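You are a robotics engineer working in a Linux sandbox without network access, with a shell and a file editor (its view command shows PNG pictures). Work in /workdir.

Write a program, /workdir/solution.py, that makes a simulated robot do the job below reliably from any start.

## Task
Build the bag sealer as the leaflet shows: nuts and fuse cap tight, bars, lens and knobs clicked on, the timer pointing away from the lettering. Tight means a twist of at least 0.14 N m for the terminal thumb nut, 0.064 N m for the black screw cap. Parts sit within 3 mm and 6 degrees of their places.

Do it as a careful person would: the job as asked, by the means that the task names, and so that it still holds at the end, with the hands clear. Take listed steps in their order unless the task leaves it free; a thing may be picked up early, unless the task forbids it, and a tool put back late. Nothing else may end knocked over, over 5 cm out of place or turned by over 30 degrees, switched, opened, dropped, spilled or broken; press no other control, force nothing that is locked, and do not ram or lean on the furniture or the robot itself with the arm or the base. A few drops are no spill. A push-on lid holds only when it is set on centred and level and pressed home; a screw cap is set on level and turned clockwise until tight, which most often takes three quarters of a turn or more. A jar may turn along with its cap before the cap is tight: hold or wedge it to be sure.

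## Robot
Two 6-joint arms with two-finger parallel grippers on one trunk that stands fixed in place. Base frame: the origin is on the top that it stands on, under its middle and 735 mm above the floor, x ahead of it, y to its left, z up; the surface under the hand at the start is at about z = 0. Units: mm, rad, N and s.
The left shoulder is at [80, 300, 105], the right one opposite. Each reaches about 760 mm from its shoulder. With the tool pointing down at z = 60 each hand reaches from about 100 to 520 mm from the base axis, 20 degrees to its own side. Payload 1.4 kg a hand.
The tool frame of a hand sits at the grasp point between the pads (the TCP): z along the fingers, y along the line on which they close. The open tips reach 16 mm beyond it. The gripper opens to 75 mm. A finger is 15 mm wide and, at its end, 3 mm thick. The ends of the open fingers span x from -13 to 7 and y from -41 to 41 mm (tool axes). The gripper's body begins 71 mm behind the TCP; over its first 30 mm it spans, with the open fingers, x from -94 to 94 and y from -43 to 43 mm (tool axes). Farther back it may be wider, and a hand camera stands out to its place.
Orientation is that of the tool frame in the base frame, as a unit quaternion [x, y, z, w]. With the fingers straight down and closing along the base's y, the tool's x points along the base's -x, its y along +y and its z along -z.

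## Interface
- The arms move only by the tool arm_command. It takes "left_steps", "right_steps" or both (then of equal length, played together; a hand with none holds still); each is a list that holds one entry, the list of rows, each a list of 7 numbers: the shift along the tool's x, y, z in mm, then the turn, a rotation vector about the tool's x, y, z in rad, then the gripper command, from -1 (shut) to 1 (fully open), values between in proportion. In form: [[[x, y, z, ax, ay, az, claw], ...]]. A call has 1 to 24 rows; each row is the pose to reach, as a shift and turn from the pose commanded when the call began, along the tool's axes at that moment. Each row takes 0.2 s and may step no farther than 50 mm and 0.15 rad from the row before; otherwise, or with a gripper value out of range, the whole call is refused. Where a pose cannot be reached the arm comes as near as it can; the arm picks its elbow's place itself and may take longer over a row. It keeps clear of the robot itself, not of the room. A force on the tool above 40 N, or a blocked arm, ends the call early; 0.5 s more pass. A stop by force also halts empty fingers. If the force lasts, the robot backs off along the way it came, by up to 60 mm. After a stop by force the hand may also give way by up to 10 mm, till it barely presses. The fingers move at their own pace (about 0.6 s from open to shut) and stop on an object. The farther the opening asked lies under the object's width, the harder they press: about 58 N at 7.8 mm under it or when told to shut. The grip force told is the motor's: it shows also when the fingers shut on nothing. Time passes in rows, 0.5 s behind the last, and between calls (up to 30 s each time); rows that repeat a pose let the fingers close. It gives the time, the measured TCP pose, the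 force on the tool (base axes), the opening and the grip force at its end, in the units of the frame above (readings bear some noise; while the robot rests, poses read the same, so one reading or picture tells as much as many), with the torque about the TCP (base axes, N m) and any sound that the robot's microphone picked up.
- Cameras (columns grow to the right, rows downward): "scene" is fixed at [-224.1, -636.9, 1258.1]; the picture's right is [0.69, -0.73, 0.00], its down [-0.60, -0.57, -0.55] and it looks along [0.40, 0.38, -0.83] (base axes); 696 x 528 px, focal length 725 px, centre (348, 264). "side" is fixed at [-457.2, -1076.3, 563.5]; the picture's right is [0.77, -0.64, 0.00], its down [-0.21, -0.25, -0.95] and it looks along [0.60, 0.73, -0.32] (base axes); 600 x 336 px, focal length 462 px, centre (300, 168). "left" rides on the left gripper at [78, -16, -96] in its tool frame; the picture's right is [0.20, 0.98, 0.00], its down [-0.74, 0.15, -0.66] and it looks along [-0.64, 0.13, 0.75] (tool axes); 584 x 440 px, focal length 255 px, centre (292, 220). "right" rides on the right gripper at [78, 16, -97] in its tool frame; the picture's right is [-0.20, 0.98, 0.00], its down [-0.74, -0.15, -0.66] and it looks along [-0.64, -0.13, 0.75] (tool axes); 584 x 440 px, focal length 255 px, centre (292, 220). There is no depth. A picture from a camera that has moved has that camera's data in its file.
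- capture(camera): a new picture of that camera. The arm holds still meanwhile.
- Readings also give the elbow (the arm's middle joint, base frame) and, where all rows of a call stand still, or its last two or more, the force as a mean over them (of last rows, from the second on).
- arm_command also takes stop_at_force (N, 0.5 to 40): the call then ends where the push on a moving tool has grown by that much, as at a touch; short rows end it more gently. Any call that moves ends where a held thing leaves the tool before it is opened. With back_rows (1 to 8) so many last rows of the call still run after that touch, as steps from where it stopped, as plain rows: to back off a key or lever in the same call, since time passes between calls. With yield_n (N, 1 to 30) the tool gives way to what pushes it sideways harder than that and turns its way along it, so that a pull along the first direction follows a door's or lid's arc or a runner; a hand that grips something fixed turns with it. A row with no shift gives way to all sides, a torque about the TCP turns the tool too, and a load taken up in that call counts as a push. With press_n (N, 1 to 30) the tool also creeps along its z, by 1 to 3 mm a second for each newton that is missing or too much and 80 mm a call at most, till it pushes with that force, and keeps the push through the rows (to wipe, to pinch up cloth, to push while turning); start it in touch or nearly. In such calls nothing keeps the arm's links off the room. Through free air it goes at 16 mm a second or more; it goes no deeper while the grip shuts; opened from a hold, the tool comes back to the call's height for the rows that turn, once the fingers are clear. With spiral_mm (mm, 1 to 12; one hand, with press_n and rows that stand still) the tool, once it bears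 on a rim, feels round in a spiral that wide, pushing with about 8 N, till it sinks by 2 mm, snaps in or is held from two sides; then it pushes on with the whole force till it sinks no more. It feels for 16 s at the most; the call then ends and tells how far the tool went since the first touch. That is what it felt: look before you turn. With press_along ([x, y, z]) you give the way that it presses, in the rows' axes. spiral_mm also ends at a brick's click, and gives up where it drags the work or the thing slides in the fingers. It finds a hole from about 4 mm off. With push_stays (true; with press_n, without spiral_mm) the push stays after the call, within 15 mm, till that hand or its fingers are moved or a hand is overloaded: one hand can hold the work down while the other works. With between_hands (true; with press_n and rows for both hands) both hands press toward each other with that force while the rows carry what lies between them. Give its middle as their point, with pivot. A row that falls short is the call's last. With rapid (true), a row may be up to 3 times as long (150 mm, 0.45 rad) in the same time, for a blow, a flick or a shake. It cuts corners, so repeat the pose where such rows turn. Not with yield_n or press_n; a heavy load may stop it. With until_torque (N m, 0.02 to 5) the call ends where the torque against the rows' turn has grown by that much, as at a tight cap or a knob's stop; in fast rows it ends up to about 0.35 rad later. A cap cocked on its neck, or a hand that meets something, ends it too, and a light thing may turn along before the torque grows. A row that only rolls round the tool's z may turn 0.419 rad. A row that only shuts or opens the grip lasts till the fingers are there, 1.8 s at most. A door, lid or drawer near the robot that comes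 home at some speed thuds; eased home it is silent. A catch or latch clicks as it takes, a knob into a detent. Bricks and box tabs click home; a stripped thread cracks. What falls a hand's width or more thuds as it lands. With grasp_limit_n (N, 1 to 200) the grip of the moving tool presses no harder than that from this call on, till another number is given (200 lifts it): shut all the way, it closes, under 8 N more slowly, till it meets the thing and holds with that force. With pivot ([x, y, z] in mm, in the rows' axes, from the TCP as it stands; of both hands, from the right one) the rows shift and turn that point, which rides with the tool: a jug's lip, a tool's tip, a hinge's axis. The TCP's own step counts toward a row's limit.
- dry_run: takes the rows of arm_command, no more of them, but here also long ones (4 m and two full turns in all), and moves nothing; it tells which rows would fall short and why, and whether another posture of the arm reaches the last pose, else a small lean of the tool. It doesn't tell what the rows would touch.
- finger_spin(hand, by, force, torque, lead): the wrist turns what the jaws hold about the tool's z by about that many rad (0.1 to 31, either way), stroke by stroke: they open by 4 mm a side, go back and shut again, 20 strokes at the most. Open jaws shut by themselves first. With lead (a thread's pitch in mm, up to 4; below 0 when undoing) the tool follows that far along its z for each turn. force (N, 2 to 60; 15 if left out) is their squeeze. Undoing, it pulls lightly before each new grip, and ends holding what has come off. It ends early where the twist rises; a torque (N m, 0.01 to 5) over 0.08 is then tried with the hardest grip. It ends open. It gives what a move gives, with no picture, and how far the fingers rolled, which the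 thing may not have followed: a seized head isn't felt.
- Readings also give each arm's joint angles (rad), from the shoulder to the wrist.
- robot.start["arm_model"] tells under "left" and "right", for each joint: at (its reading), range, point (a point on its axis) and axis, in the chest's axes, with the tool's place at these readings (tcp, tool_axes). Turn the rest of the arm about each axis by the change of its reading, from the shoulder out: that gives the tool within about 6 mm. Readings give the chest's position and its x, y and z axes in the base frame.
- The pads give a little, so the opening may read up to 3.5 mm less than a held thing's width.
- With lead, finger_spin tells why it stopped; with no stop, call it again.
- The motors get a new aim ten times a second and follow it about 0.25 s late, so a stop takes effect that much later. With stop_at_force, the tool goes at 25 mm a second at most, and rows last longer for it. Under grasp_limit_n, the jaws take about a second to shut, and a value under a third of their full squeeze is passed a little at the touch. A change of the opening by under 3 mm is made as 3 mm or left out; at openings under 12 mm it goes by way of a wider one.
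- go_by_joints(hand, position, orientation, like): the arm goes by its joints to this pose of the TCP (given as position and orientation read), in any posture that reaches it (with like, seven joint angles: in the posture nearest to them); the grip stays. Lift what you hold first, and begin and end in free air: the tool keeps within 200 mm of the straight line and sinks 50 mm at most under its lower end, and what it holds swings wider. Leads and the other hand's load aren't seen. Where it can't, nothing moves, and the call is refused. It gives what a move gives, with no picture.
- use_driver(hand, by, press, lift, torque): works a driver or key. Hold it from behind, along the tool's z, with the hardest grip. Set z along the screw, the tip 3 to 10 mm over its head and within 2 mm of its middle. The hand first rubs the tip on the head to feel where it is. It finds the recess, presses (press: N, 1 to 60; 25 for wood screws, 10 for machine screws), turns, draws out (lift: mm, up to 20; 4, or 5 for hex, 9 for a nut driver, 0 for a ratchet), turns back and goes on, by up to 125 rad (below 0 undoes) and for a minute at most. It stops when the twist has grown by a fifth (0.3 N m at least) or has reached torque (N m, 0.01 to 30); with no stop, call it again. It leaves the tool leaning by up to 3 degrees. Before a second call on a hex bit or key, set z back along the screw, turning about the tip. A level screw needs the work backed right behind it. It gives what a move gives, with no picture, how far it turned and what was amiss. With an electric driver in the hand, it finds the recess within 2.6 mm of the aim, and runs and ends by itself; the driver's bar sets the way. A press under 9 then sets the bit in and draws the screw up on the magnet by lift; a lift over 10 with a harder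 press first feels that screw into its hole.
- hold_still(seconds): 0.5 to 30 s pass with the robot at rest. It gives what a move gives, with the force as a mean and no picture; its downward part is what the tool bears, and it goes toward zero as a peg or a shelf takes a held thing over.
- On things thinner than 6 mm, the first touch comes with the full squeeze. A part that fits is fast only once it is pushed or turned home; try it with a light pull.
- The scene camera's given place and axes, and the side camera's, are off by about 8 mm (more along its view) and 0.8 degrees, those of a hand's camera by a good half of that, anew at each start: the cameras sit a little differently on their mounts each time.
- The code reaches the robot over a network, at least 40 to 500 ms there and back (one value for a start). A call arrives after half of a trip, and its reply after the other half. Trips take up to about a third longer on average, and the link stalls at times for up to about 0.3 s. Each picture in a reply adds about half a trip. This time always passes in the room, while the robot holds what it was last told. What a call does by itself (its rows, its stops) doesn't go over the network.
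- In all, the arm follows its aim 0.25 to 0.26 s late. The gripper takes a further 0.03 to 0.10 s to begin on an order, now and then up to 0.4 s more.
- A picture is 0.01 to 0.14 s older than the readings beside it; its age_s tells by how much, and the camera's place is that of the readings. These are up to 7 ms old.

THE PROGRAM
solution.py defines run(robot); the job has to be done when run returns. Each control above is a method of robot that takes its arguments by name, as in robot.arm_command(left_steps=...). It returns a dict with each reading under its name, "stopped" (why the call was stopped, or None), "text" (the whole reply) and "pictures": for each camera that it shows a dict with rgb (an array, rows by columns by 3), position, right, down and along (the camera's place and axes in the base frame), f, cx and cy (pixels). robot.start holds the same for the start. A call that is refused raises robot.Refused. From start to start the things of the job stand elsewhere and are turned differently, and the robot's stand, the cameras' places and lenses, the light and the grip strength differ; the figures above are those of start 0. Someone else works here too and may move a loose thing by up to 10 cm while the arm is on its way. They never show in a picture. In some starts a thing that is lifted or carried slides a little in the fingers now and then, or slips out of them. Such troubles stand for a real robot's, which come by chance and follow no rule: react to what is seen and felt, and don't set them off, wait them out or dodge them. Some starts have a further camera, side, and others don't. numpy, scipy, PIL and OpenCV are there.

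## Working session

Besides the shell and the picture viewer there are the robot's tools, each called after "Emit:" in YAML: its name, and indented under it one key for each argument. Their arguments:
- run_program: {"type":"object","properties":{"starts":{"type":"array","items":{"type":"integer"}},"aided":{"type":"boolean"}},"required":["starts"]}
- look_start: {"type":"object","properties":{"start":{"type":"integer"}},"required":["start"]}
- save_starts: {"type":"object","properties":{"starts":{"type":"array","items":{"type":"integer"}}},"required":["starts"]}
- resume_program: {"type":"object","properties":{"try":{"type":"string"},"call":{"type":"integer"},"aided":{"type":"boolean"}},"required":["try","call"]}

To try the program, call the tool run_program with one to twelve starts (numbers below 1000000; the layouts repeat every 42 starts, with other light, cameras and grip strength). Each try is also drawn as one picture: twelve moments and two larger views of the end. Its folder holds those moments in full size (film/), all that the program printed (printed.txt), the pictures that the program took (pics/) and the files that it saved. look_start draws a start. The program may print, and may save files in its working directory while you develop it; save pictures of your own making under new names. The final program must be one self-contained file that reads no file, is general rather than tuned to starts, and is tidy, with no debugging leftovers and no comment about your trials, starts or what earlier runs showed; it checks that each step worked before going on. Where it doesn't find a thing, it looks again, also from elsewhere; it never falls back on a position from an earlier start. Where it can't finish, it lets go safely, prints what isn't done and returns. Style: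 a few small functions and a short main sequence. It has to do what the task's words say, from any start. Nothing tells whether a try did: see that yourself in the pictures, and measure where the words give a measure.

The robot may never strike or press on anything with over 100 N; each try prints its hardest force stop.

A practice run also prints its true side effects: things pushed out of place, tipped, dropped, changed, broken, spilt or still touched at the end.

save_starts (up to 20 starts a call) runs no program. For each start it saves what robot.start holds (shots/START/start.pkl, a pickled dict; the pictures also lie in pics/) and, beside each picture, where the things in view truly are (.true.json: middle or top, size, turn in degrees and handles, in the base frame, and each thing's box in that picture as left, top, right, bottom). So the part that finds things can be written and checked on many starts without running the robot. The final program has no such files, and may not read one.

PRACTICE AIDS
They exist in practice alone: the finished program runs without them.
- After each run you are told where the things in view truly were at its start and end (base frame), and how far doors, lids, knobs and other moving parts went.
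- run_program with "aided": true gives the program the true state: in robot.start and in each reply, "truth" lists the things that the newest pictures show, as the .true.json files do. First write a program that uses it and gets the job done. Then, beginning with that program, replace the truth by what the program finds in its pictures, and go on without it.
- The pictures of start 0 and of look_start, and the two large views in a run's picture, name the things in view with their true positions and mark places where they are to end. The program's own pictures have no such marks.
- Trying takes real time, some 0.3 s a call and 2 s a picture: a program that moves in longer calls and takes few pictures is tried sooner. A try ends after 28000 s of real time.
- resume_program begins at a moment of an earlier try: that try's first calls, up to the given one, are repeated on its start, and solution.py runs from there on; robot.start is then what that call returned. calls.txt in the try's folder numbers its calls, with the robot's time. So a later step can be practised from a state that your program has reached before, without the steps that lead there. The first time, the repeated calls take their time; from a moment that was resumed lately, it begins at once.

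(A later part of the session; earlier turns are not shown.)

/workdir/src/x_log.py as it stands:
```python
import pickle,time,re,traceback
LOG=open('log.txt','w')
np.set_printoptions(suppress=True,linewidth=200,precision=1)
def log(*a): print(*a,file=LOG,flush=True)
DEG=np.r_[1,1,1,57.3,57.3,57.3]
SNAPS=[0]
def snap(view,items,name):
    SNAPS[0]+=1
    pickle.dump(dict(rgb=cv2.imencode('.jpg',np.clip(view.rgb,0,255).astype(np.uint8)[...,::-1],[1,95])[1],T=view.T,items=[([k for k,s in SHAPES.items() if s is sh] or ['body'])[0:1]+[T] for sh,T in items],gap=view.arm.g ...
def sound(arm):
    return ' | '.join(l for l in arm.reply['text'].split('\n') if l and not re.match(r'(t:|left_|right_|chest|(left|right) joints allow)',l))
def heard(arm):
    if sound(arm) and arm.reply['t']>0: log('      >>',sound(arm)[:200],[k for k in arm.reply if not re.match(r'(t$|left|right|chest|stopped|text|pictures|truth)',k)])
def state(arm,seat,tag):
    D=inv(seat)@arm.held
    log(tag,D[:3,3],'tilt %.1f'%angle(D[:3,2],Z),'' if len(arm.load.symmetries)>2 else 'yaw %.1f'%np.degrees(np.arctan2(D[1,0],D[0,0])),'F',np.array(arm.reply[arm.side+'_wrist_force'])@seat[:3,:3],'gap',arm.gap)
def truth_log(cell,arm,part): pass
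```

Emit:
run_program:
  starts: [0,1,5]
  aided: true

```text
start 0: the program crashed; ended at 507 s after 323 calls; force stops 0; side effects: none; picture: runs/020_start0/film.png
truly, at the start (base frame, mm): sealer body middle [277.0, -54.0, 53.0], turned -83.0 degrees; white insulator bar middle [352.0, 306.0, 14.0], turned -88.0 degrees; heating strip middle [406.0, 308.0, 17.0], turned -88.0 degrees; brown non-stick cover middle [458.0, 309.0, 16.0], turned -88.0 degrees; return spring middle [175.0, 240.0, 21.0], turned 144.0 degrees; sealer arm middle [443.0, 8.0, 31.0], turned -93.0 degrees; red hinge pin middle [310.0, -449.0, 15.0], turned -159.0 degrees; terminal thumb nut middle [236.0, 310.0, 7.0], turned -8.0 degrees; terminal thumb nut middle [470.0, 391.0, 13.0], turned -90.0 degrees; clamp bar middle [405.0, -320.0, 21.0], turned -90.0 degrees; clamp bar middle [453.0, -320.0, 21.0], turned -90.0 degrees; black push knob middle [422.0, -417.0, 23.0], turned -30.0 degrees; black screw cap middle [371.0, -481.0, 11.0], turned -85.0 degrees; orange lamp lens middle [294.0, -335.0, 14.0], turned -166.0 degrees; white timer knob middle [292.0, -382.0, 15.0], turned 78.0 degrees; sealer parts tray middle [374.0, 307.0, 9.0], turned -88.0 degrees
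truly, at the end (base frame, mm): sealer body middle [277.0, -54.0, 53.0], turned -83.0 degrees; white insulator bar middle [297.0, -120.0, 70.0], turned 97.0 degrees; heating strip middle [185.0, -148.0, 2.0], turned 113.0 degrees; brown non-stick cover middle [458.0, 309.0, 16.0], turned -88.0 degrees; return spring middle [175.0, 240.0, 21.0], turned 144.0 degrees; sealer arm middle [443.0, 8.0, 31.0], turned -93.0 degrees; red hinge pin middle [310.0, -449.0, 15.0], turned -159.0 degrees; terminal thumb nut middle [234.0, 310.0, 7.0], turned -8.0 degrees; terminal thumb nut middle [470.0, 391.0, 13.0], turned -90.0 degrees; clamp bar middle [405.0, -320.0, 21.0], turned -90.0 degrees; clamp bar middle [453.0, -320.0, 21.0], turned -90.0 degrees; black push knob middle [422.0, -417.0, 23.0], turned -30.0 degrees; black screw cap middle [371.0, -481.0, 11.0], turned -85.0 degrees; orange lamp lens middle [294.0, -335.0, 14.0], turned -166.0 degrees; white timer knob middle [292.0, -382.0, 15.0], turned 78.0 degrees; sealer fittings tray middle [365.0, -355.0, 9.0], turned -90.0 degrees
Traceback (most recent call last):
  File "solution.py", line 1481, in run
    pick(cell,arm,part,grip)
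    ~~~~^^^^^^^^^^^^^^^^^^^^
  File "solution.py", line 1249, in pick
    top = cell.approach(arm, known @ grip.tool, 40)
  File "solution.py", line 996, in approach
    self.travel(other, posture(other, *PARKED))
    ~~~~~~~~~~~^^^^^^^^^^^^^^^^^^^^^^^^^^^^^^^^
  File "solution.py", line 990, in travel
    raise Trouble(f"the {arm.side} arm has no free way")
<run_path>.Trouble: the left arm has no free way

During handling of the above exception, another exception occurred:

Traceback (most recent call last):
  File "solution.py", line 1495, in run
    arm.creep(arm.raised(arm.tool,40))
    ~~~~~~~~~^^^^^^^^^^^^^^^^^^^^^^^^^
  File "solution.py", line 644, in creep
    self.play(np.vstack([ramp, start + change]))
    ~~~~~~~~~^^^^^^^^^^^^^^^^^^^^^^^^^^^^^^^^^^^
  File "solution.py", line 604, in play
    self.send(self.chain.forward(np.array(rows[1:])), **options)
    ~~~~~~~~~^^^^^^^^^^^^^^^^^^^^^^^^^^^^^^^^^^^^^^^^^^^^^^^^^^^
  File "solution.py", line 596, in send
    raise Trouble(f"the {self.side} arm was stopped: {why}")
<run_path>.Trouble: the left arm was stopped: out of reach

start 1: the program ran to its end; ended at 1989 s after 1205 calls; force stops 0; side effects: none; picture: runs/020_start1/film.png
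truly, at the start (base frame, mm): sealer body middle [238.0, 60.0, 53.0], turned -115.0 degrees; white insulator bar middle [343.0, 398.0, 14.0], turned -91.0 degrees; heating strip middle [397.0, 396.0, 17.0], turned -91.0 degrees; brown non-stick cover middle [449.0, 395.0, 16.0], turned -91.0 degrees; return spring middle [259.0, 378.0, 27.0], turned -177.0 degrees; sealer arm middle [421.0, 110.0, 31.0], turned -81.0 degrees; red hinge pin middle [365.0, -349.0, 15.0], turned -7.0 degrees; terminal thumb nut middle [470.0, 314.0, 13.0], turned 84.0 degrees; terminal thumb nut middle [269.0, 491.0, 13.0], turned -137.0 degrees; clamp bar middle [405.0, -220.0, 21.0], turned -90.0 degrees; clamp bar middle [453.0, -220.0, 21.0], turned -90.0 degrees; black push knob middle [440.0, -315.0, 23.0], turned -90.0 degrees; black screw cap middle [218.0, -200.0, 12.0], turned 180.0 degrees; orange lamp lens middle [288.0, -333.0, 14.0], turned -27.0 degrees; white timer knob middle [344.0, -189.0, 15.0], turned -135.0 degrees; sealer fittings tray middle [365.0, -255.0, 9.0], turned -90.0 degrees
truly, at the end (base frame, mm): sealer body middle [238.0, 60.0, 53.0], turned -115.0 degrees; white insulator bar middle [219.0, -6.0, 70.0], turned 65.0 degrees; brown non-stick cover middle [219.0, -7.0, 72.0], turned 65.0 degrees; sealer arm middle [262.0, 75.0, 113.0], turned -117.0 degrees; red hinge pin middle [213.0, 293.0, 9.0], turned -150.0 degrees; fuse middle [221.0, 112.0, 78.0], turned -70.0 degrees; clamp bar middle [237.0, -14.0, 79.0], turned -115.0 degrees; clamp bar middle [203.0, 2.0, 79.0], turned -115.0 degrees; black push knob middle [200.0, -48.0, 124.0], turned 21.0 degrees; black screw cap middle [218.0, -200.0, 12.0], turned 180.0 degrees; orange lamp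 lens middle [288.0, -333.0, 14.0], turned -27.0 degrees; white timer knob middle [344.0, -189.0, 15.0], turned -134.0 degrees; sealer parts tray middle [365.0, 397.0, 9.0], turned -91.0 degrees; sealer fittings tray middle [365.0, -255.0, 9.0], turned -90.0 degrees; arm rest middle [420.0, 120.0, 10.0], turned -81.0 degrees; yellow t-shirt middle [199.0, 786.0, 35.0], its own corners (two of the hem, then the upper outer ends) [[223.0, 726.0, 1.0], [176.0, 777.0, 1.0], [210.0, 892.0, 1.0], [238.0, 811.0, 1.0]], the middle of its top edge [220.0, 802.0, 77.0], 17% lying open

start 5: the program ran to its end; ended at 2539 s after 1278 calls; force stops 0; side effects: none; picture: runs/020_start5/film.png
truly, at the start (base frame, mm): sealer body middle [325.0, 133.0, 53.0], turned -91.0 degrees; white insulator bar middle [363.0, 461.0, 14.0], turned -84.0 degrees; heating strip middle [416.0, 467.0, 17.0], turned -84.0 degrees; brown non-stick cover middle [468.0, 472.0, 16.0], turned -84.0 degrees; return spring middle [142.0, 347.0, 21.0], turned 77.0 degrees; sealer arm middle [463.0, 124.0, 31.0], turned -86.0 degrees; red hinge pin middle [333.0, -289.0, 15.0], turned 107.0 degrees; fuse middle [276.0, -127.0, 22.0], turned -93.0 degrees; terminal thumb nut middle [278.0, 496.0, 13.0], turned 95.0 degrees; terminal thumb nut middle [469.0, 388.0, 13.0], turned 29.0 degrees; clamp bar middle [394.0, -163.0, 21.0], turned -93.0 degrees; clamp bar middle [442.0, -165.0, 21.0], turned -93.0 degrees; black push knob middle [425.0, -276.0, 23.0], turned 129.0 degrees; black screw cap middle [253.0, -265.0, 18.0], turned 176.0 degrees; orange lamp lens middle [303.0, -214.0, 14.0], turned -96.0 degrees; white timer knob middle [252.0, -193.0, 15.0], turned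 -92.0 degrees
truly, at the end (base frame, mm): sealer body middle [325.0, 133.0, 53.0], turned -91.0 degrees; white insulator bar middle [336.0, 64.0, 70.0], turned 89.0 degrees; heating strip middle [335.0, 65.0, 80.0], turned 89.0 degrees; brown non-stick cover middle [459.0, 434.0, 16.0], turned -84.0 degrees; return spring middle [142.0, 347.0, 21.0], turned 77.0 degrees; sealer arm middle [419.0, 149.0, 17.0], turned -87.0 degrees; red hinge pin middle [334.0, -288.0, 15.0], turned 106.0 degrees; terminal thumb nut middle [337.0, 147.0, 89.0], turned 36.0 degrees; terminal thumb nut middle [335.0, -17.0, 89.0], turned -110.0 degrees; clamp bar middle [355.0, 64.0, 79.0], turned -90.0 degrees; clamp bar middle [317.0, 65.0, 79.0], turned -91.0 degrees; black push knob middle [295.0, -11.0, 79.0], turned -170.0 degrees; black screw cap middle [272.0, -327.0, 12.0], turned -179.0 degrees; orange lamp lens middle [285.0, 122.0, 72.0], turned -54.0 degrees; white timer knob middle [253.0, -192.0, 15.0], turned -92.0 degrees; sealer parts tray middle [384.0, 463.0, 9.0], turned -84.0 degrees
```

```bash
cd /workdir; for s in 0 1 5; do echo S$s; grep -E "^==|TROUBLE|^plan|^stroke|>>" runs/020_start$s/log.txt | cut -c1-150; done
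```

```text
S0
== insulator t 75.9 cpu 18
plan insulator left take 1.1 on 1.4 direct 2.5 spots 0 contact [-22.    0.   10.5] tilt -15.0 inset 11
== strip t 335.4 cpu 24
plan strip left take 1.3 on 2.3 direct 3.7 spots 0 contact [-64.    0.    0.8] tilt -15.0 inset 11
== nut t 426.2 cpu 27
plan nut left take 0.5 on 2.4 direct 2.9 spots 0 contact [ 0  0 10] tilt -7.5 inset 11
TROUBLE the left arm has no free way
== nut t 454.5 cpu 29
plan nut left take 4.1 on 2.0 direct 6.1 spots 0 contact [ 0  0 10] tilt -37.5 inset 11
TROUBLE the left arm has no free way
== cover t 461.5 cpu 30
plan cover left take 1.3 on 1.2 direct 2.5 spots 0 contact [ 0.   0.  13.5] tilt -22.5 inset 11
TROUBLE the left arm has no free way
== bar t 468.9 cpu 30
plan bar right take 0.6 on 1.0 direct 1.6 spots 0 contact [ 0  0 25] tilt -7.5 inset 11
TROUBLE the left arm has no free way
== bar t 475.9 cpu 31
plan bar right take 0.7 on 0.9 direct 1.7 spots 0 contact [ 0  0 25] tilt -7.5 inset 11
TROUBLE the left arm has no free way
== spring t 482.7 cpu 31
plan spring left take 0.5 on 0.6 direct 1.1 spots 0 contact [ 0  0 31] tilt -15.0 inset 7
TROUBLE the left arm has no free way
== fuse t 492.4 cpu 32
plan fuse right take 0.7 on 0.9 direct 1.5 spots 0 contact [ 0  0 27] tilt -15.0 inset 11
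TROUBLE the left arm has no free way
      >> left hand out of reach, approached as far as the arm can: row 2 (row 2: joint 1 at its end (1 is at the shoulder); short by 8.0 mm and 0.052 
S1
== insulator t 76.9 cpu 18
plan insulator left take 0.5 on 0.7 direct 1.2 spots 0 contact [ 0.   0.  10.5] tilt -7.5 inset 11
== strip t 154.9 cpu 21
plan strip left take 0.5 on 1.5 direct 2.0 spots 0 contact [0.  0.  0.8] tilt 0.0 inset 11
== nut t 233.4 cpu 24
plan nut left take 2.0 on 0.7 direct 2.8 spots 0 contact [ 0  0 10] tilt -7.5 inset 11
stroke left 180.0 lean 8
== nut t 564.2 cpu 30
plan nut left take 2.1 on 0.8 direct 3.0 spots 0 contact [ 0  0 10] tilt -15.0 inset 11
stroke right 150.0 lean 15
== cover t 1075.6 cpu 39
plan cover left take 0.3 on 0.7 direct 1.0 spots 0 contact [ 0.   0.  13.5] tilt 0.0 inset 7
== bar t 1220.5 cpu 44
plan bar right take 0.6 on 1.9 direct 2.5 spots 0 contact [ 0  0 25] tilt -7.5 inset 11
      >> heard: snap ['heard']
== bar t 1309.6 cpu 48
plan bar right take 0.7 on 1.9 direct 2.5 spots 0 contact [ 0  0 25] tilt -7.5 inset 11
      >> heard: snap ['heard']
== spring t 1396.6 cpu 51
plan spring left take 0.2 on 0.4 direct 0.6 spots 0 contact [ 0  0 31] tilt -7.5 inset 7
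== fuse t 1452.9 cpu 54
plan fuse right take 0.6 on 1.0 direct 1.7 spots 0 contact [ 0  0 27] tilt -15.0 inset 11
== timer t 1542.5 cpu 57
plan timer right take 1.0 on 1.1 direct 2.0 spots 0 contact [ 0  0 11] tilt -22.5 inset 11
TROUBLE the right arm has no free way
== lens t 1550.7 cpu 58
plan lens right take 0.4 on 1.1 direct 1.6 spots 0 contact [0.  0.  7.5] tilt 0.0 inset 11
TROUBLE the right arm has no free way
== cap t 1559.5 cpu 60
plan cap right take 1.2 on 9.5 direct inf spots 180 contact [ 0  0 20] tilt 90.0 inset 11
TROUBLE the right arm has no free way
== lever t 1582.7 cpu 76
plan lever left take 0.6 on 1.7 direct 2.3 spots 0 contact [60.   0.   3.5] tilt 0.0 inset 11
== pin t 1708.4 cpu 80
plan pin right take 0.6 on 6.3 direct 6.9 spots 0 contact [ 0  0 11] tilt -97.5 inset 11
TROUBLE the pin does not go in
== knob t 1907.1 cpu 85
plan knob right take 1.1 on 0.9 direct 2.0 spots 0 contact [ 0  0 26] tilt -30.0 inset 7
S5
== insulator t 98.2 cpu 20
plan insulator left take 0.5 on 0.8 direct 1.4 spots 0 contact [ 0.   0.  10.5] tilt -7.5 inset 11
== strip t 215.6 cpu 22
plan strip left take 0.6 on 2.1 direct 2.7 spots 0 contact [0.  0.  0.8] tilt -7.5 inset 11
== nut t 344.8 cpu 26
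plan nut left take 0.5 on 0.8 direct 1.3 spots 0 contact [ 0  0 10] tilt -7.5 inset 11
stroke left 180.0 lean 8
== nut t 746.4 cpu 32
plan nut left take 0.8 on 1.0 direct 1.7 spots 0 contact [ 0  0 10] tilt -15.0 inset 11
stroke right 180.0 lean 15
== cover t 1145.6 cpu 39
plan cover left take 0.5 on 0.9 direct 1.4 spots 0 contact [ 0.   0.  13.5] tilt -7.5 inset 7
TROUBLE the cover is not where it was
== bar t 1168.6 cpu 40
plan bar right take 1.0 on 1.3 direct 2.3 spots 0 contact [ 0  0 25] tilt -22.5 inset 11
      >> heard: snap ['heard']
      >> stops so far: 1 | stopped in row 4 (right hand): the arm was blocked; the commanded pose is now the measured one ['stops so far']
      >> stops so far: 1 ['stops so far']
TROUBLE the right arm was stopped: stopped in row 4 (right hand): the arm was blocked; the commanded pose is now the measured one
      >> stops so far: 1 ['stops so far']
      >> stops so far: 1 ['stops so far']
      >> stops so far: 1 ['stops so far']
      >> stops so far: 1 ['stops so far']
== bar t 1397.6 cpu 45
plan bar right take 0.8 on 1.2 direct 2.1 spots 0 contact [ 0  0 25] tilt -15.0 inset 11
      >> stops so far: 1 ['stops so far']
      >> stops so far: 1 ['stops so far']
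      >> stops so far: 1 ['stops so far']
      >> stops so far: 1 ['stops so far']
      >> stops so far: 1 ['stops so far']
      >> stops so far: 1 ['stops so far']
      >> stops so far: 1 ['stops so far']
      >> stops so far: 1 ['stops so far']
      >> stops so far: 1 ['stops so far']
      >> stops so far: 1 ['stops so far']
      >> stops so far: 1 ['stops so far']
      >> stops so far: 1 ['stops so far']
      >> stops so far: 1 ['stops so far']
      >> stops so far: 1 ['stops so far']
      >> stops so far: 1 ['stops so far']
      >> stops so far: 1 ['stops so far']
      >> stops so far: 1 ['stops so far']
      >> stops so far: 1 ['stops so far']
      >> stops so far: 1 ['stops so far']
      >> stops so far: 1 ['stops so far']
      >> stops so far: 1 ['stops so far']
      >> stops so far: 1 ['stops so far']
      >> stops so far: 1 ['stops so far']
      >> stops so far: 1 ['stops so far']
      >> stops so far: 1 ['stops so far']
      >> stops so far: 1 ['stops so far']
      >> stops so far: 1 ['stops so far']
      >> stops so far: 1 ['stops so far']
      >> stops so far: 1 ['stops so far']
      >> stops so far: 1 ['stops so far']
      >> stops so far: 1 ['stops so far']
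      >> stops so far: 1 ['stops so far']
      >> stops so far: 1 ['stops so far']
      >> stops so far: 1 ['stops so far']
      >> stops so far: 1 ['stops so far']
      >> stops so far: 1 ['stops so far']
      >> stops so far: 1 ['stops so far']
      >> stops so far: 1 ['stops so far']
      >> stops so far: 1 ['stops so far']
      >> stops so far: 1 ['stops so far']
      >> stops so far: 1 ['stops so far']
      >> stops so far: 1 ['stops so far']
      >> stops so far: 1 ['stops so far']
      >> stops so far: 1 ['stops so far']
      >> stops so far: 1 ['stops so far']
      >> stops so far: 1 ['stops so far']
      >> stops so far: 1 ['stops so far']
      >> stops so far: 1 ['stops so far']
      >> stops so far: 1 ['stops so far']
      >> stops so far: 1 ['stops so far']
      >> stops so far: 1 ['stops so far']
      >> heard: snap | stops so far: 1 ['heard', 'stops so far']
      >> stops so far: 1 ['stops so far']
      >> stops so far: 1 ['stops so far']
      >> stops so far: 2 | stopped in row 4 (right hand): the arm was blocked; the commanded pose is now the measured one ['stops so far']
      >> stops so far: 2 ['stops so far']
TROUBLE the right arm was stopped: stopped in row 4 (right hand): the arm was blocked; the commanded pose is now the measured one
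      >> stops so far: 2 ['stops so far']
      >> stops so far: 2 ['stops so far']
      >> stops so far: 2 ['stops so far']
      >> stops so far: 2 ['stops so far']
== spring t 1520.1 cpu 48
plan spring left take 2.4 on 3.1 direct 5.5 spots 0 contact [ 0  0 31] tilt 37.5 inset 7
      >> stops so far: 2 ['stops so far']
      >> stops so far: 2 ['stops so far']
      >> stops so far: 2 ['stops so far']
TROUBLE the left arm has no free way
      >> stops so far: 2 ['stops so far']
      >> stops so far: 2 ['stops so far']
== fuse t 1536.0 cpu 50
plan fuse left take 0.8 on 0.8 direct 1.6 spots 0 contact [ 0  0 27] tilt -15.0 inset 11
      >> stops so far: 2 ['stops so far']
      >> stops so far: 2 ['stops so far']
      >> stops so far: 2 ['stops so far']
      >> stops so far: 2 ['stops so far']
      >> stops so far: 2 ['stops so far']
      >> stops so far: 2 ['stops so far']
      >> stops so far: 2 ['stops so far']
      >> stops so far: 2 ['stops so far']
      >> stops so far: 2 ['stops so far']
      >> stops so far: 2 ['stops so far']
      >> stops so far: 2 ['stops so far']
      >> stops so far: 2 ['stops so far']
      >> stops so far: 2 ['stops so far']
      >> stops so far: 2 ['stops so far']
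      >> stops so far: 2 ['stops so far']
      >> stops so far: 2 ['stops so far']
      >> stops so far: 2 ['stops so far']
      >> stops so far: 2 ['stops so far']
      >> stops so far: 2 ['stops so far']
      >> stops so far: 2 ['stops so far']
      >> stops so far: 2 ['stops so far']
      >> stops so far: 2 ['stops so far']
      >> stops so far: 2 ['stops so far']
      >> stops so far: 2 ['stops so far']
      >> stops so far: 2 ['stops so far']
      >> stops so far: 2 ['stops so far']
      >> stops so far: 2 ['stops so far']
      >> stops so far: 2 ['stops so far']
      >> stops so far: 2 ['stops so far']
      >> stops so far: 2 ['stops so far']
      >> stops so far: 2 ['stops so far']
      >> stops so far: 2 ['stops so far']
      >> stops so far: 2 ['stops so far']
      >> stops so far: 2 ['stops so far']
      >> stops so far: 2 ['stops so far']
      >> stops so far: 2 ['stops so far']
      >> stops so far: 2 ['stops so far']
      >> stops so far: 2 ['stops so far']
      >> stops so far: 2 ['stops so far']
      >> stops so far: 2 ['stops so far']
      >> stops so far: 2 ['stops so far']
      >> stops so far: 2 ['stops so far']
      >> stops so far: 2 ['stops so far']
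      >> stops so far: 2 ['stops so far']
      >> stops so far: 2 ['stops so far']
      >> stops so far: 2 ['stops so far']
      >> stops so far: 2 ['stops so far']
      >> stops so far: 2 ['stops so far']
      >> stops so far: 2 ['stops so far']
      >> stops so far: 2 ['stops so far']
      >> stops so far: 2 ['stops so far']
      >> stops so far: 2 ['stops so far']
      >> stops so far: 2 ['stops so far']
      >> stops so far: 2 ['stops so far']
      >> stops so far: 2 ['stops so far']
      >> stops so far: 2 ['stops so far']
      >> stops so far: 2 ['stops so far']
      >> stops so far: 2 ['stops so far']
      >> stops so far: 2 ['stops so far']
      >> stops so far: 2 ['stops so far']
      >> stops so far: 2 ['stops so far']
      >> stops so far: 2 ['stops so far']
      >> stops so far: 2 ['stops so far']
      >> stops so far: 2 ['stops so far']
      >> stops so far: 2 ['stops so far']
      >> stops so far: 2 ['stops so far']
      >> stops so far: 2 ['stops so far']
      >> stops so far: 2 ['stops so far']
      >> stops so far: 2 ['stops so far']
      >> stops so far: 2 ['stops so far']
      >> stops so far: 2 ['stops so far']
      >> stops so far: 2 ['stops so far']
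      >> stops so far: 2 ['stops so far']
      >> stops so far: 2 ['stops so far']
      >> stops so far: 2 ['stops so far']
      >> stops so far: 2 ['stops so far']
      >> stops so far: 2 ['stops so far']
      >> stops so far: 2 ['stops so far']
      >> stops so far: 2 ['stops so far']
      >> stops so far: 2 ['stops so far']
      >> stops so far: 2 ['stops so far']
      >> stops so far: 2 ['stops so far']
      >> stops so far: 2 ['stops so far']
      >> stops so far: 2 ['stops so far']
      >> stops so far: 2 ['stops so far']
      >> stops so far: 2 ['stops so far']
      >> stops so far: 2 ['stops so far']
      >> stops so far: 2 ['stops so far']
      >> stops so far: 2 ['stops so far']
      >> stops so far: 2 ['stops so far']
      >> stops so far: 2 ['stops so far']
      >> stops so far: 2 ['stops so far']
      >> stops so far: 2 ['stops so far']
      >> stops so far: 2 ['stops so far']
      >> stops so far: 2 ['stops so far']
      >> stops so far: 2 ['stops so far']
      >> stops so far: 2 ['stops so far']
      >> stops so far: 2 ['stops so far']
      >> stops so far: 2 ['stops so far']
      >> stops so far: 2 ['stops so far']
      >> stops so far: 2 ['stops so far']
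      >> stops so far: 2 ['stops so far']
      >> stops so far: 2 ['stops so far']
      >> stops so far: 2 ['stops so far']
      >> stops so far: 2 ['stops so far']
      >> stops so far: 2 ['stops so far']
      >> stops so far: 2 ['stops so far']
      >> stops so far: 2 ['stops so far']
      >> stops so far: 2 ['stops so far']
      >> stops so far: 2 ['stops so far']
      >> stops so far: 2 ['stops so far']
      >> stops so far: 2 ['stops so far']
      >> stops so far: 2 ['stops so far']
      >> stops so far: 2 ['stops so far']
      >> stops so far: 2 ['stops so far']
      >> stops so far: 2 ['stops so far']
      >> stops so far: 2 ['stops so far']
      >> stops so far: 2 ['stops so far']
      >> stops so far: 2 ['stops so far']
      >> stops so far: 2 ['stops so far']
      >> stops so far: 2 ['stops so far']
      >> stops so far: 2 ['stops so far']
TROUBLE the fuse does not go in
      >> stops so far: 2 ['stops so far']
      >> stops so far: 2 ['stops so far']
      >> stops so far: 2 ['stops so far']
      >> stops so far: 2 ['stops so far']
== timer t 1825.4 cpu 56
plan timer left take 1.5 on 1.4 direct 3.0 spots 0 contact [ 0  0 11] tilt -30.0 inset 11
      >> stops so far: 2 ['stops so far']
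      >> stops so far: 2 ['stops so far']
      >> stops so far: 2 ['stops so far']
      >> stops so far: 2 ['stops so far']
      >> stops so far: 2 ['stops so far']
      >> stops so far: 2 ['stops so far']
      >> stops so far: 2 ['stops so far']
      >> stops so far: 2 ['stops so far']
      >> stops so far: 2 ['stops so far']
      >> stops so far: 2 ['stops so far']
      >> stops so far: 2 ['stops so far']
      >> stops so far: 2 ['stops so far']
      >> stops so far: 2 ['stops so far']
      >> stops so far: 2 ['stops so far']
      >> stops so far: 2 ['stops so far']
TROUBLE the timer is not where it was
      >> stops so far: 2 ['stops so far']
      >> stops so far: 2 ['stops so far']
== lens t 1864.8 cpu 57
plan lens right take 1.4 on 2.7 direct 4.1 spots 0 contact [0.  0.  7.5] tilt 15.0 inset 11
      >> stops so far: 2 ['stops so far']
      >> stops so far: 2 ['stops so far']
      >> stops so far: 2 ['stops so far']
      >> stops so far: 2 ['stops so far']
      >> stops so far: 2 ['stops so far']
      >> stops so far: 2 ['stops so far']
      >> stops so far: 2 ['stops so far']
      >> stops so far: 2 ['stops so far']
      >> stops so far: 2 ['stops so far']
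      >> stops so far: 2 ['stops so far']
      >> stops so far: 2 ['stops so far']
      >> stops so far: 2 ['stops so far']
      >> stops so far: 2 ['stops so far']
      >> stops so far: 2 ['stops so far']
      >> stops so far: 2 ['stops so far']
      >> stops so far: 2 ['stops so far']
      >> stops so far: 2 ['stops so far']
      >> stops so far: 2 ['stops so far']
      >> stops so far: 2 ['stops so far']
      >> stops so far: 2 ['stops so far']
      >> stops so far: 2 ['stops so far']
      >> stops so far: 2 ['stops so far']
      >> stops so far: 2 ['stops so far']
      >> stops so far: 2 ['stops so far']
      >> stops so far: 2 ['stops so far']
      >> stops so far: 2 ['stops so far']
      >> stops so far: 2 ['stops so far']
      >> stops so far: 2 ['stops so far']
      >> stops so far: 2 ['stops so far']
      >> stops so far: 2 ['stops so far']
      >> stops so far: 2 ['stops so far']
      >> stops so far: 2 ['stops so far']
      >> stops so far: 2 ['stops so far']
      >> stops so far: 2 ['stops so far']
      >> stops so far: 2 ['stops so far']
      >> stops so far: 2 ['stops so far']
      >> stops so far: 2 ['stops so far']
      >> stops so far: 2 ['stops so far']
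      >> stops so far: 2 ['stops so far']
      >> stops so far: 2 ['stops so far']
      >> stops so far: 2 ['stops so far']
      >> stops so far: 2 ['stops so far']
      >> stops so far: 2 ['stops so far']
      >> stops so far: 2 ['stops so far']
      >> stops so far: 2 ['stops so far']
      >> stops so far: 2 ['stops so far']
      >> stops so far: 2 ['stops so far']
      >> stops so far: 2 ['stops so far']
      >> stops so far: 2 ['stops so far']
      >> stops so far: 2 ['stops so far']
      >> stops so far: 2 ['stops so far']
      >> stops so far: 2 ['stops so far']
      >> stops so far: 2 ['stops so far']
      >> stops so far: 2 ['stops so far']
      >> stops so far: 2 ['stops so far']
      >> stops so far: 2 ['stops so far']
      >> stops so far: 2 ['stops so far']
      >> stops so far: 2 ['stops so far']
      >> stops so far: 2 ['stops so far']
      >> stops so far: 2 ['stops so far']
      >> stops so far: 2 ['stops so far']
      >> stops so far: 2 ['stops so far']
      >> stops so far: 2 ['stops so far']
      >> stops so far: 2 ['stops so far']
      >> stops so far: 2 ['stops so far']
      >> stops so far: 2 ['stops so far']
      >> stops so far: 2 ['stops so far']
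      >> stops so far: 2 ['stops so far']
      >> stops so far: 2 ['stops so far']
      >> stops so far: 2 ['stops so far']
      >> stops so far: 2 ['stops so far']
      >> stops so far: 2 ['stops so far']
      >> stops so far: 2 ['stops so far']
      >> stops so far: 2 ['stops so far']
      >> stops so far: 2 ['stops so far']
      >> stops so far: 2 ['stops so far']
      >> stops so far: 2 ['stops so far']
      >> stops so far: 2 ['stops so far']
      >> stops so far: 2 ['stops so far']
      >> stops so far: 2 ['stops so far']
      >> stops so far: 2 ['stops so far']
      >> stops so far: 2 ['stops so far']
      >> stops so far: 2 ['stops so far']
      >> stops so far: 2 ['stops so far']
      >> stops so far: 2 ['stops so far']
      >> stops so far: 2 ['stops so far']
      >> stops so far: 2 ['stops so far']
      >> stops so far: 2 ['stops so far']
      >> stops so far: 2 ['stops so far']
      >> stops so far: 2 ['stops so far']
      >> stops so far: 2 ['stops so far']
      >> stops so far: 2 ['stops so far']
      >> stops so far: 2 ['stops so far']
      >> stops so far: 2 ['stops so far']
      >> stops so far: 2 ['stops so far']
      >> stops so far: 2 ['stops so far']
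      >> stops so far: 2 ['stops so far']
      >> stops so far: 2 ['stops so far']
      >> stops so far: 2 ['stops so far']
      >> stops so far: 2 ['stops so far']
      >> stops so far: 2 ['stops so far']
      >> stops so far: 2 ['stops so far']
      >> stops so far: 2 ['stops so far']
      >> stops so far: 2 ['stops so far']
      >> stops so far: 2 ['stops so far']
      >> stops so far: 2 ['stops so far']
      >> stops so far: 2 ['stops so far']
      >> stops so far: 2 ['stops so far']
      >> stops so far: 2 ['stops so far']
      >> stops so far: 2 ['stops so far']
      >> stops so far: 2 ['stops so far']
      >> stops so far: 2 ['stops so far']
      >> stops so far: 2 ['stops so far']
      >> stops so far: 2 ['stops so far']
      >> stops so far: 2 ['stops so far']
      >> stops so far: 2 ['stops so far']
      >> stops so far: 2 ['stops so far']
      >> stops so far: 2 ['stops so far']
      >> stops so far: 2 ['stops so far']
      >> stops so far: 2 ['stops so far']
      >> stops so far: 2 ['stops so far']
      >> stops so far: 2 ['stops so far']
      >> stops so far: 2 ['stops so far']
      >> stops so far: 2 ['stops so far']
      >> stops so far: 2 ['stops so far']
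      >> stops so far: 2 ['stops so far']
      >> stops so far: 2 ['stops so far']
      >> stops so far: 2 ['stops so far']
      >> stops so far: 2 ['stops so far']
      >> stops so far: 2 ['stops so far']
      >> stops so far: 2 ['stops so far']
      >> stops so far: 2 ['stops so far']
      >> stops so far: 2 ['stops so far']
      >> stops so far: 2 ['stops so far']
      >> stops so far: 2 ['stops so far']
      >> stops so far: 2 ['stops so far']
      >> stops so far: 2 ['stops so far']
      >> stops so far: 2 ['stops so far']
      >> stops so far: 2 ['stops so far']
      >> stops so far: 2 ['stops so far']
      >> stops so far: 2 ['stops so far']
      >> stops so far: 2 ['stops so far']
      >> stops so far: 2 ['stops so far']
      >> stops so far: 2 ['stops so far']
      >> stops so far: 2 ['stops so far']
      >> stops so far: 2 ['stops so far']
      >> stops so far: 2 ['stops so far']
      >> stops so far: 2 ['stops so far']
      >> stops so far: 2 ['stops so far']
      >> stops so far: 2 ['stops so far']
      >> stops so far: 2 ['stops so far']
      >> stops so far: 2 ['stops so far']
      >> stops so far: 2 ['stops so far']
      >> stops so far: 2 ['stops so far']
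      >> stops so far: 2 ['stops so far']
      >> stops so far: 2 ['stops so far']
      >> stops so far: 2 ['stops so far']
      >> stops so far: 2 ['stops so far']
      >> stops so far: 2 ['stops so far']
TROUBLE the lens does not go in
      >> stops so far: 2 ['stops so far']
      >> stops so far: 2 ['stops so far']
      >> stops so far: 2 ['stops so far']
      >> stops so far: 2 ['stops so far']
== cap t 2229.5 cpu 64
plan cap right take 0.8 on 9.5 direct inf spots 157 contact [ 0  0 20] tilt 105.0 inset 11
      >> stops so far: 2 ['stops so far']
      >> stops so far: 2 ['stops so far']
      >> stops so far: 2 ['stops so far']
      >> stops so far: 2 ['stops so far']
      >> stops so far: 2 ['stops so far']
      >> stops so far: 2 ['stops so far']
      >> stops so far: 2 ['stops so far']
      >> stops so far: 2 ['stops so far']
      >> stops so far: 2 ['stops so far']
      >> stops so far: 2 ['stops so far']
      >> stops so far: 2 ['stops so far']
      >> stops so far: 2 ['stops so far']
      >> stops so far: 2 ['stops so far']
      >> stops so far: 2 ['stops so far']
      >> stops so far: 2 ['stops so far']
      >> stops so far: 2 ['stops so far']
      >> stops so far: 2 ['stops so far']
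plan cap right take 1.8 on 3.1 direct 4.9 spots 0 contact [ 0  0 20] tilt -52.5 inset 7
      >> stops so far: 2 ['stops so far']
TROUBLE the right arm has no free way
      >> stops so far: 2 ['stops so far']
      >> stops so far: 2 ['stops so far']
== lever t 2286.3 cpu 76
plan lever left take 0.7 on 1.8 direct 2.5 spots 0 contact [60.   0.   3.5] tilt -7.5 inset 11
      >> stops so far: 2 ['stops so far']
      >> stops so far: 2 ['stops so far']
      >> stops so far: 2 ['stops so far']
      >> stops so far: 2 ['stops so far']
      >> stops so far: 2 ['stops so far']
      >> stops so far: 2 ['stops so far']
      >> stops so far: 2 ['stops so far']
      >> stops so far: 2 ['stops so far']
      >> stops so far: 2 ['stops so far']
      >> stops so far: 2 ['stops so far']
      >> stops so far: 2 ['stops so far']
      >> stops so far: 2 ['stops so far']
      >> stops so far: 2 ['stops so far']
      >> stops so far: 2 ['stops so far']
      >> stops so far: 2 ['stops so far']
      >> stops so far: 2 ['stops so far']
      >> stops so far: 2 ['stops so far']
      >> stops so far: 2 ['stops so far']
      >> stops so far: 2 ['stops so far']
      >> stops so far: 2 ['stops so far']
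      >> stops so far: 2 ['stops so far']
      >> stops so far: 2 ['stops so far']
      >> stops so far: 2 ['stops so far']
      >> stops so far: 2 ['stops so far']
      >> stops so far: 2 ['stops so far']
      >> stops so far: 2 ['stops so far']
      >> stops so far: 2 ['stops so far']
      >> heard: thud | stops so far: 2 | stopped in row 7 (left hand): the held thing left the tool; the commanded pose is now the measured one ['hear
      >> stops so far: 2 ['stops so far']
TROUBLE the left arm was stopped: stopped in row 7 (left hand): the held thing left the tool; the commanded pose is now the measured one
      >> stops so far: 2 ['stops so far']
      >> stops so far: 2 ['stops so far']
      >> stops so far: 2 ['stops so far']
      >> stops so far: 2 ['stops so far']
== pin t 2358.5 cpu 77
plan pin left take inf on inf direct inf spots 142 contact [ 0  0 11] tilt -180.0 inset 7
TROUBLE no hand can get the pin to its place
      >> stops so far: 2 ['stops so far']
      >> stops so far: 2 ['stops so far']
== knob t 2371.7 cpu 84
plan knob right take 1.1 on 2.2 direct 3.3 spots 0 contact [ 0  0 26] tilt -30.0 inset 7
      >> stops so far: 2 ['stops so far']
      >> stops so far: 2 ['stops so far']
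      >> stops so far: 2 ['stops so far']
      >> stops so far: 2 ['stops so far']
      >> stops so far: 2 ['stops so far']
      >> stops so far: 2 ['stops so far']
      >> stops so far: 2 ['stops so far']
      >> stops so far: 2 ['stops so far']
      >> stops so far: 2 ['stops so far']
      >> stops so far: 2 ['stops so far']
      >> stops so far: 2 ['stops so far']
      >> stops so far: 2 ['stops so far']
      >> stops so far: 2 ['stops so far']
      >> stops so far: 2 ['stops so far']
      >> stops so far: 2 ['stops so far']
      >> stops so far: 2 ['stops so far']
      >> stops so far: 2 ['stops so far']
      >> stops so far: 2 ['stops so far']
      >> stops so far: 2 ['stops so far']
      >> stops so far: 2 ['stops so far']
      >> stops so far: 2 ['stops so far']
      >> stops so far: 2 ['stops so far']
      >> stops so far: 2 ['stops so far']
      >> stops so far: 2 ['stops so far']
      >> stops so far: 2 ['stops so far']
      >> stops so far: 2 ['stops so far']
      >> stops so far: 2 ['stops so far']
      >> stops so far: 2 ['stops so far']
      >> stops so far: 2 ['stops so far']
      >> stops so far: 2 ['stops so far']
      >> stops so far: 2 ['stops so far']
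      >> stops so far: 2 ['stops so far']
      >> stops so far: 2 ['stops so far']
      >> stops so far: 2 ['stops so far']
      >> stops so far: 2 ['stops so far']
      >> stops so far: 2 ['stops so far']
      >> stops so far: 2 ['stops so far']
      >> stops so far: 2 ['stops so far']
      >> stops so far: 2 ['stops so far']
      >> stops so far: 2 ['stops so far']
      >> stops so far: 2 ['stops so far']
      >> stops so far: 2 ['stops so far']
      >> stops so far: 2 ['stops so far']
      >> stops so far: 2 ['stops so far']
      >> stops so far: 2 ['stops so far']
      >> stops so far: 2 ['stops so far']
      >> stops so far: 2 ['stops so far']
      >> stops so far: 2 ['stops so far']
      >> stops so far: 2 ['stops so far']
      >> stops so far: 2 ['stops so far']
      >> stops so far: 2 ['stops so far']
      >> stops so far: 2 ['stops so far']
      >> stops so far: 2 ['stops so far']
      >> stops so far: 2 ['stops so far']
      >> stops so far: 2 ['stops so far']
      >> stops so far: 2 ['stops so far']
      >> stops so far: 2 ['stops so far']
      >> stops so far: 2 ['stops so far']
      >> stops so far: 2 ['stops so far']
      >> stops so far: 2 ['stops so far']
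      >> stops so far: 2 ['stops so far']
      >> stops so far: 2 ['stops so far']
      >> stops so far: 2 ['stops so far']
      >> stops so far: 2 ['stops so far']
      >> stops so far: 2 ['stops so far']
      >> stops so far: 2 ['stops so far']
      >> stops so far: 2 ['stops so far']
      >> stops so far: 2 ['stops so far']
      >> stops so far: 2 ['stops so far']
      >> stops so far: 2 ['stops so far']
      >> stops so far: 2 ['stops so far']
      >> stops so far: 2 ['stops so far']
      >> stops so far: 2 ['stops so far']
      >> stops so far: 2 ['stops so far']
      >> stops so far: 2 ['stops so far']
      >> stops so far: 2 ['stops so far']
      >> stops so far: 2 ['stops so far']
      >> stops so far: 2 ['stops so far']
      >> stops so far: 2 ['stops so far']
      >> stops so far: 2 ['stops so far']
```

View /workdir/runs/020_start1/film.png

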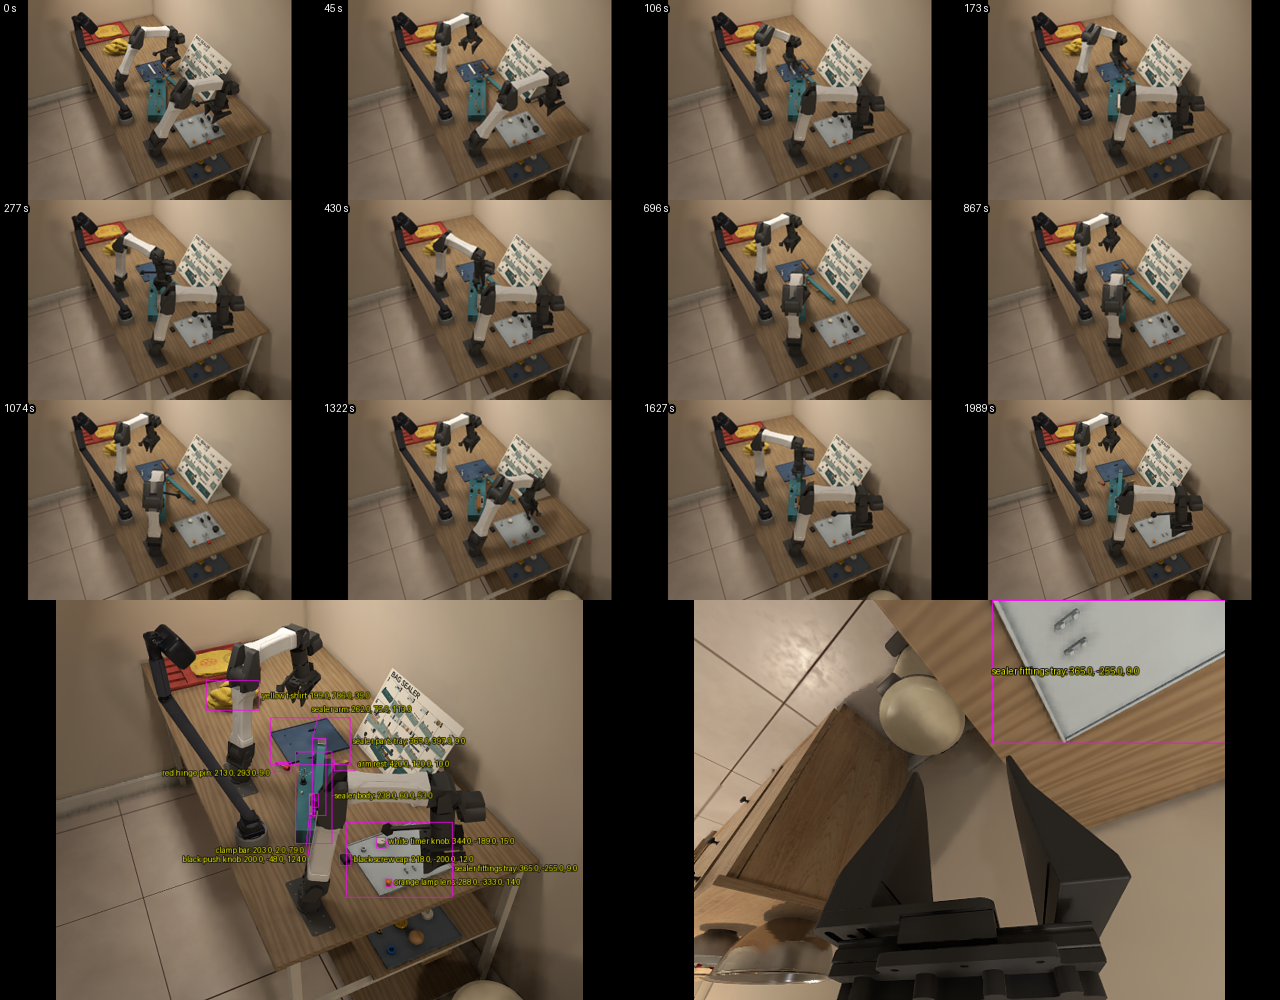

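```bash
cd /workdir && sed -i 's/(t:|left_|right_|chest|/(t:|stops so far|left_|right_|chest|/' src/x_log.py && sed -i 's/grep -v .^ \*>> \*\$. /grep -v "stops so far" /' lg.sh && cat lg.sh && ./lg.sh 020 1 "^stroke left" 46 "locate" | sed -E 's/array|np.float64//g' | cut -c1-150
```

```text
#!/bin/bash
# lg.sh run start from-pattern nlines [exclude]
sed -E "s/\|? ?(left|right) joints allow[^|]*//" /workdir/runs/$1_start$2/log.txt | grep -v "stops so far" | grep -vE "${5:-XXXX}" | sed -n "/$3/,\$p" | head -${4:-40} | cut -c1-200
stroke left 180.0 lean 8
  TRUE nut (([-0.4,  0. ,  5.6]), 0, (153.0))
  stroke 0 gap 20.3 13.6 torque [0.03, -0.05, 0.06] F [-0.2, -0.5, 2.6] lag [  1.2  -1.3  17.7 -19.7   1.7  -3.6] t 300.0
  TRUE nut (([-0.4,  0. ,  4.6]), 0, (-17.0))
  stroke 1 gap 19.9 10.6 torque [0.01, 0.0, 0.04] F [1.0, -1.3, 1.5] lag [ -0.   -6.9  11.5 -11.7   0.5  -6.6] t 317.4
  TRUE nut (([-0.4,  0. ,  4.6]), 0, (173.0))
  stroke 2 gap 20.3 12.8 torque [-0.03, -0.06, 0.07] F [0.8, -0.9, 0.6] lag [ 0.1  0.2  5.1 -5.7  1.1 -6.4] t 334.3
  TRUE nut (([-0.4,  0. ,  4.6]), 0, (0.0))
  stroke 3 gap 20.7 7.1 torque [-0.01, -0.03, -0.01] F [0.4, 0.3, 2.0] lag [  0.9  -4.6  12.5 -13.2   2.8  -6.9] t 351.3
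  TRUE nut (([-0.4,  0. ,  3.6]), 0, (-170.0))
  stroke 4 gap 20.3 13.3 torque [0.05, -0.05, 0.02] F [-0.2, -1.7, 1.5] lag [-0.5 -2.8  8.4 -8.1  2.8 -7.1] t 368.3
  TRUE nut (([-0.4,  0. ,  3.6]), 0, (22.0))
  stroke 5 gap 20.3 12.8 torque [-0.04, -0.13, 0.02] F [-0.5, 0.9, -0.2] lag [ 1.4 -3.1  6.2 -8.1 -1.  -4.3] t 385.3
  TRUE nut (([-0.4,  0. ,  2.6]), 0, (-151.0))
  stroke 6 gap 20.7 7.1 torque [-0.03, -0.02, 0.02] F [-0.4, -0.4, 2.9] lag [-0.5 -4.8 11.  -9.4  1.8 -5.1] t 402.2
  TRUE nut (([-0.4,  0. ,  2.6]), 0, (37.0))
  stroke 7 gap 20.3 9.6 torque [-0.08, -0.13, -0.02] F [-0.8, 0.4, 0.2] lag [ 0.8 -2.1  6.4 -9.6 -1.7 -0.9] t 419.6
  TRUE nut (([-0.4,  0. ,  2.6]), 0, (-128.0))
  stroke 8 gap 20.3 13.5 torque [0.0, -0.04, 0.01] F [1.3, -0.7, 2.0] lag [ 2.  -2.6  7.5 -8.   4.2 -2.4] t 436.6
  TRUE nut (([-0.4,  0. ,  1.6]), 0, (60.0))
  stroke 9 gap 20.7 6.5 torque [-0.01, 0.0, 0.02] F [1.2, -0.8, 2.4] lag [  0.   -7.8  11.5 -12.5   1.9  -1. ] t 452.2
  TRUE nut (([-0.4,  0. ,  1.6]), 0, (-110.0))
  stroke 10 gap 20.3 9.4 torque [-0.03, -0.05, 0.06] F [-0.9, 0.4, 0.6] lag [  0.2  -4.3   7.2 -10.5  -5.7  -4. ] t 471.4
  TRUE nut (([-0.4,  0. ,  1.6]), 0, (82.0))
  stroke 11 gap 20.3 12.9 torque [-0.03, -0.05, 0.01] F [-0.4, 0.5, 1.7] lag [ 0.3 -0.2  4.6 -5.6 -2.9  0.1] t 487.0
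  TRUE nut (([-0.4,  0. ,  0.6]), 0, (-89.0))
  stroke 12 gap 20.3 9.5 torque [-0.02, -0.04, 0.1] F [0.0, -0.7, 0.7] lag [  2.7  -1.4   5.    0.5   9.5 -14.1] t 505.6
  TRUE nut (([-0.4,  0. ,  0.6]), 0, (146.0))
  stroke 13 gap 20.3 8.0 torque [-0.06, -0.06, 0.05] F [-1.1, -1.0, 1.5] lag [  2.2  -1.7   5.3  -1.1   2.6 -11.4] t 522.6
  TRUE nut (([-0.4,  0. ,  0.6]), 0, (143.0))
  stroke 14 gap 20.3 8.1 torque [-0.03, 0.01, 0.01] F [1.1, -3.3, 1.7] lag [-0.3 -5.1  7.9 -4.9  4.  -9.8] t 539.7
  TRUE nut (([-0.4,  0. ,  0.6]), 0, (142.0))
  stroke 15 gap 20.3 9.2 torque [-0.05, -0.05, -0.03] F [0.6, -0.9, 2.5] lag [ 0.5 -4.5  5.8 -5.5  7.  -3. ] t 555.0
  TRUE nut (([-0.4,  0. ,  0.6]), 0, (138.0))
== nut t 564.2 cpu 30
plan nut left take 2.1 on 0.8 direct 3.0 spots 0 contact [ 0  0 10] tilt -15.0 inset 11
    see h40 [0.6] [-0.4  0.9  0.5  0.  -0.1  0. ] miss [10.6  0.6 37.6 -0.  -0.4  0.1]
    see h14 [0.6 0.6] [-1.1 -0.1  0.6  0.1 -0.5 -0. ] miss [ 4.  -1.  13.8  0.2 -0.5 -0.2]
    see h0 [0.6 0.6 0.6] [-0.7  0.3  0.1  0.3 -0.6 -0. ] miss [-0.4  0.9  0.9  0.2 -0.1 -0.2]
  gap 19.9 width 20.7 29.1
    measure 0.57 0.57 [-0.1  0.1 -0.1  0.1  0.2 -0. ] 
    measure 0.64 0.65 [-0.2  0.1 -0.1  0.2  1.1 -0. ] 
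    measure 0.57 0.59 [ 0.   0.  -0.4  0.1  1.  -0. ] 
  miss [ 0.3 -1.4  4.9] tilt 1.1 t 596.5
    measure 0.56 0.57 [ 0.   0.  -0.4  0.1  1.3 -0. ] 
  miss [-0.6 -0.5  4.9] tilt 0.9 t 612.6
```

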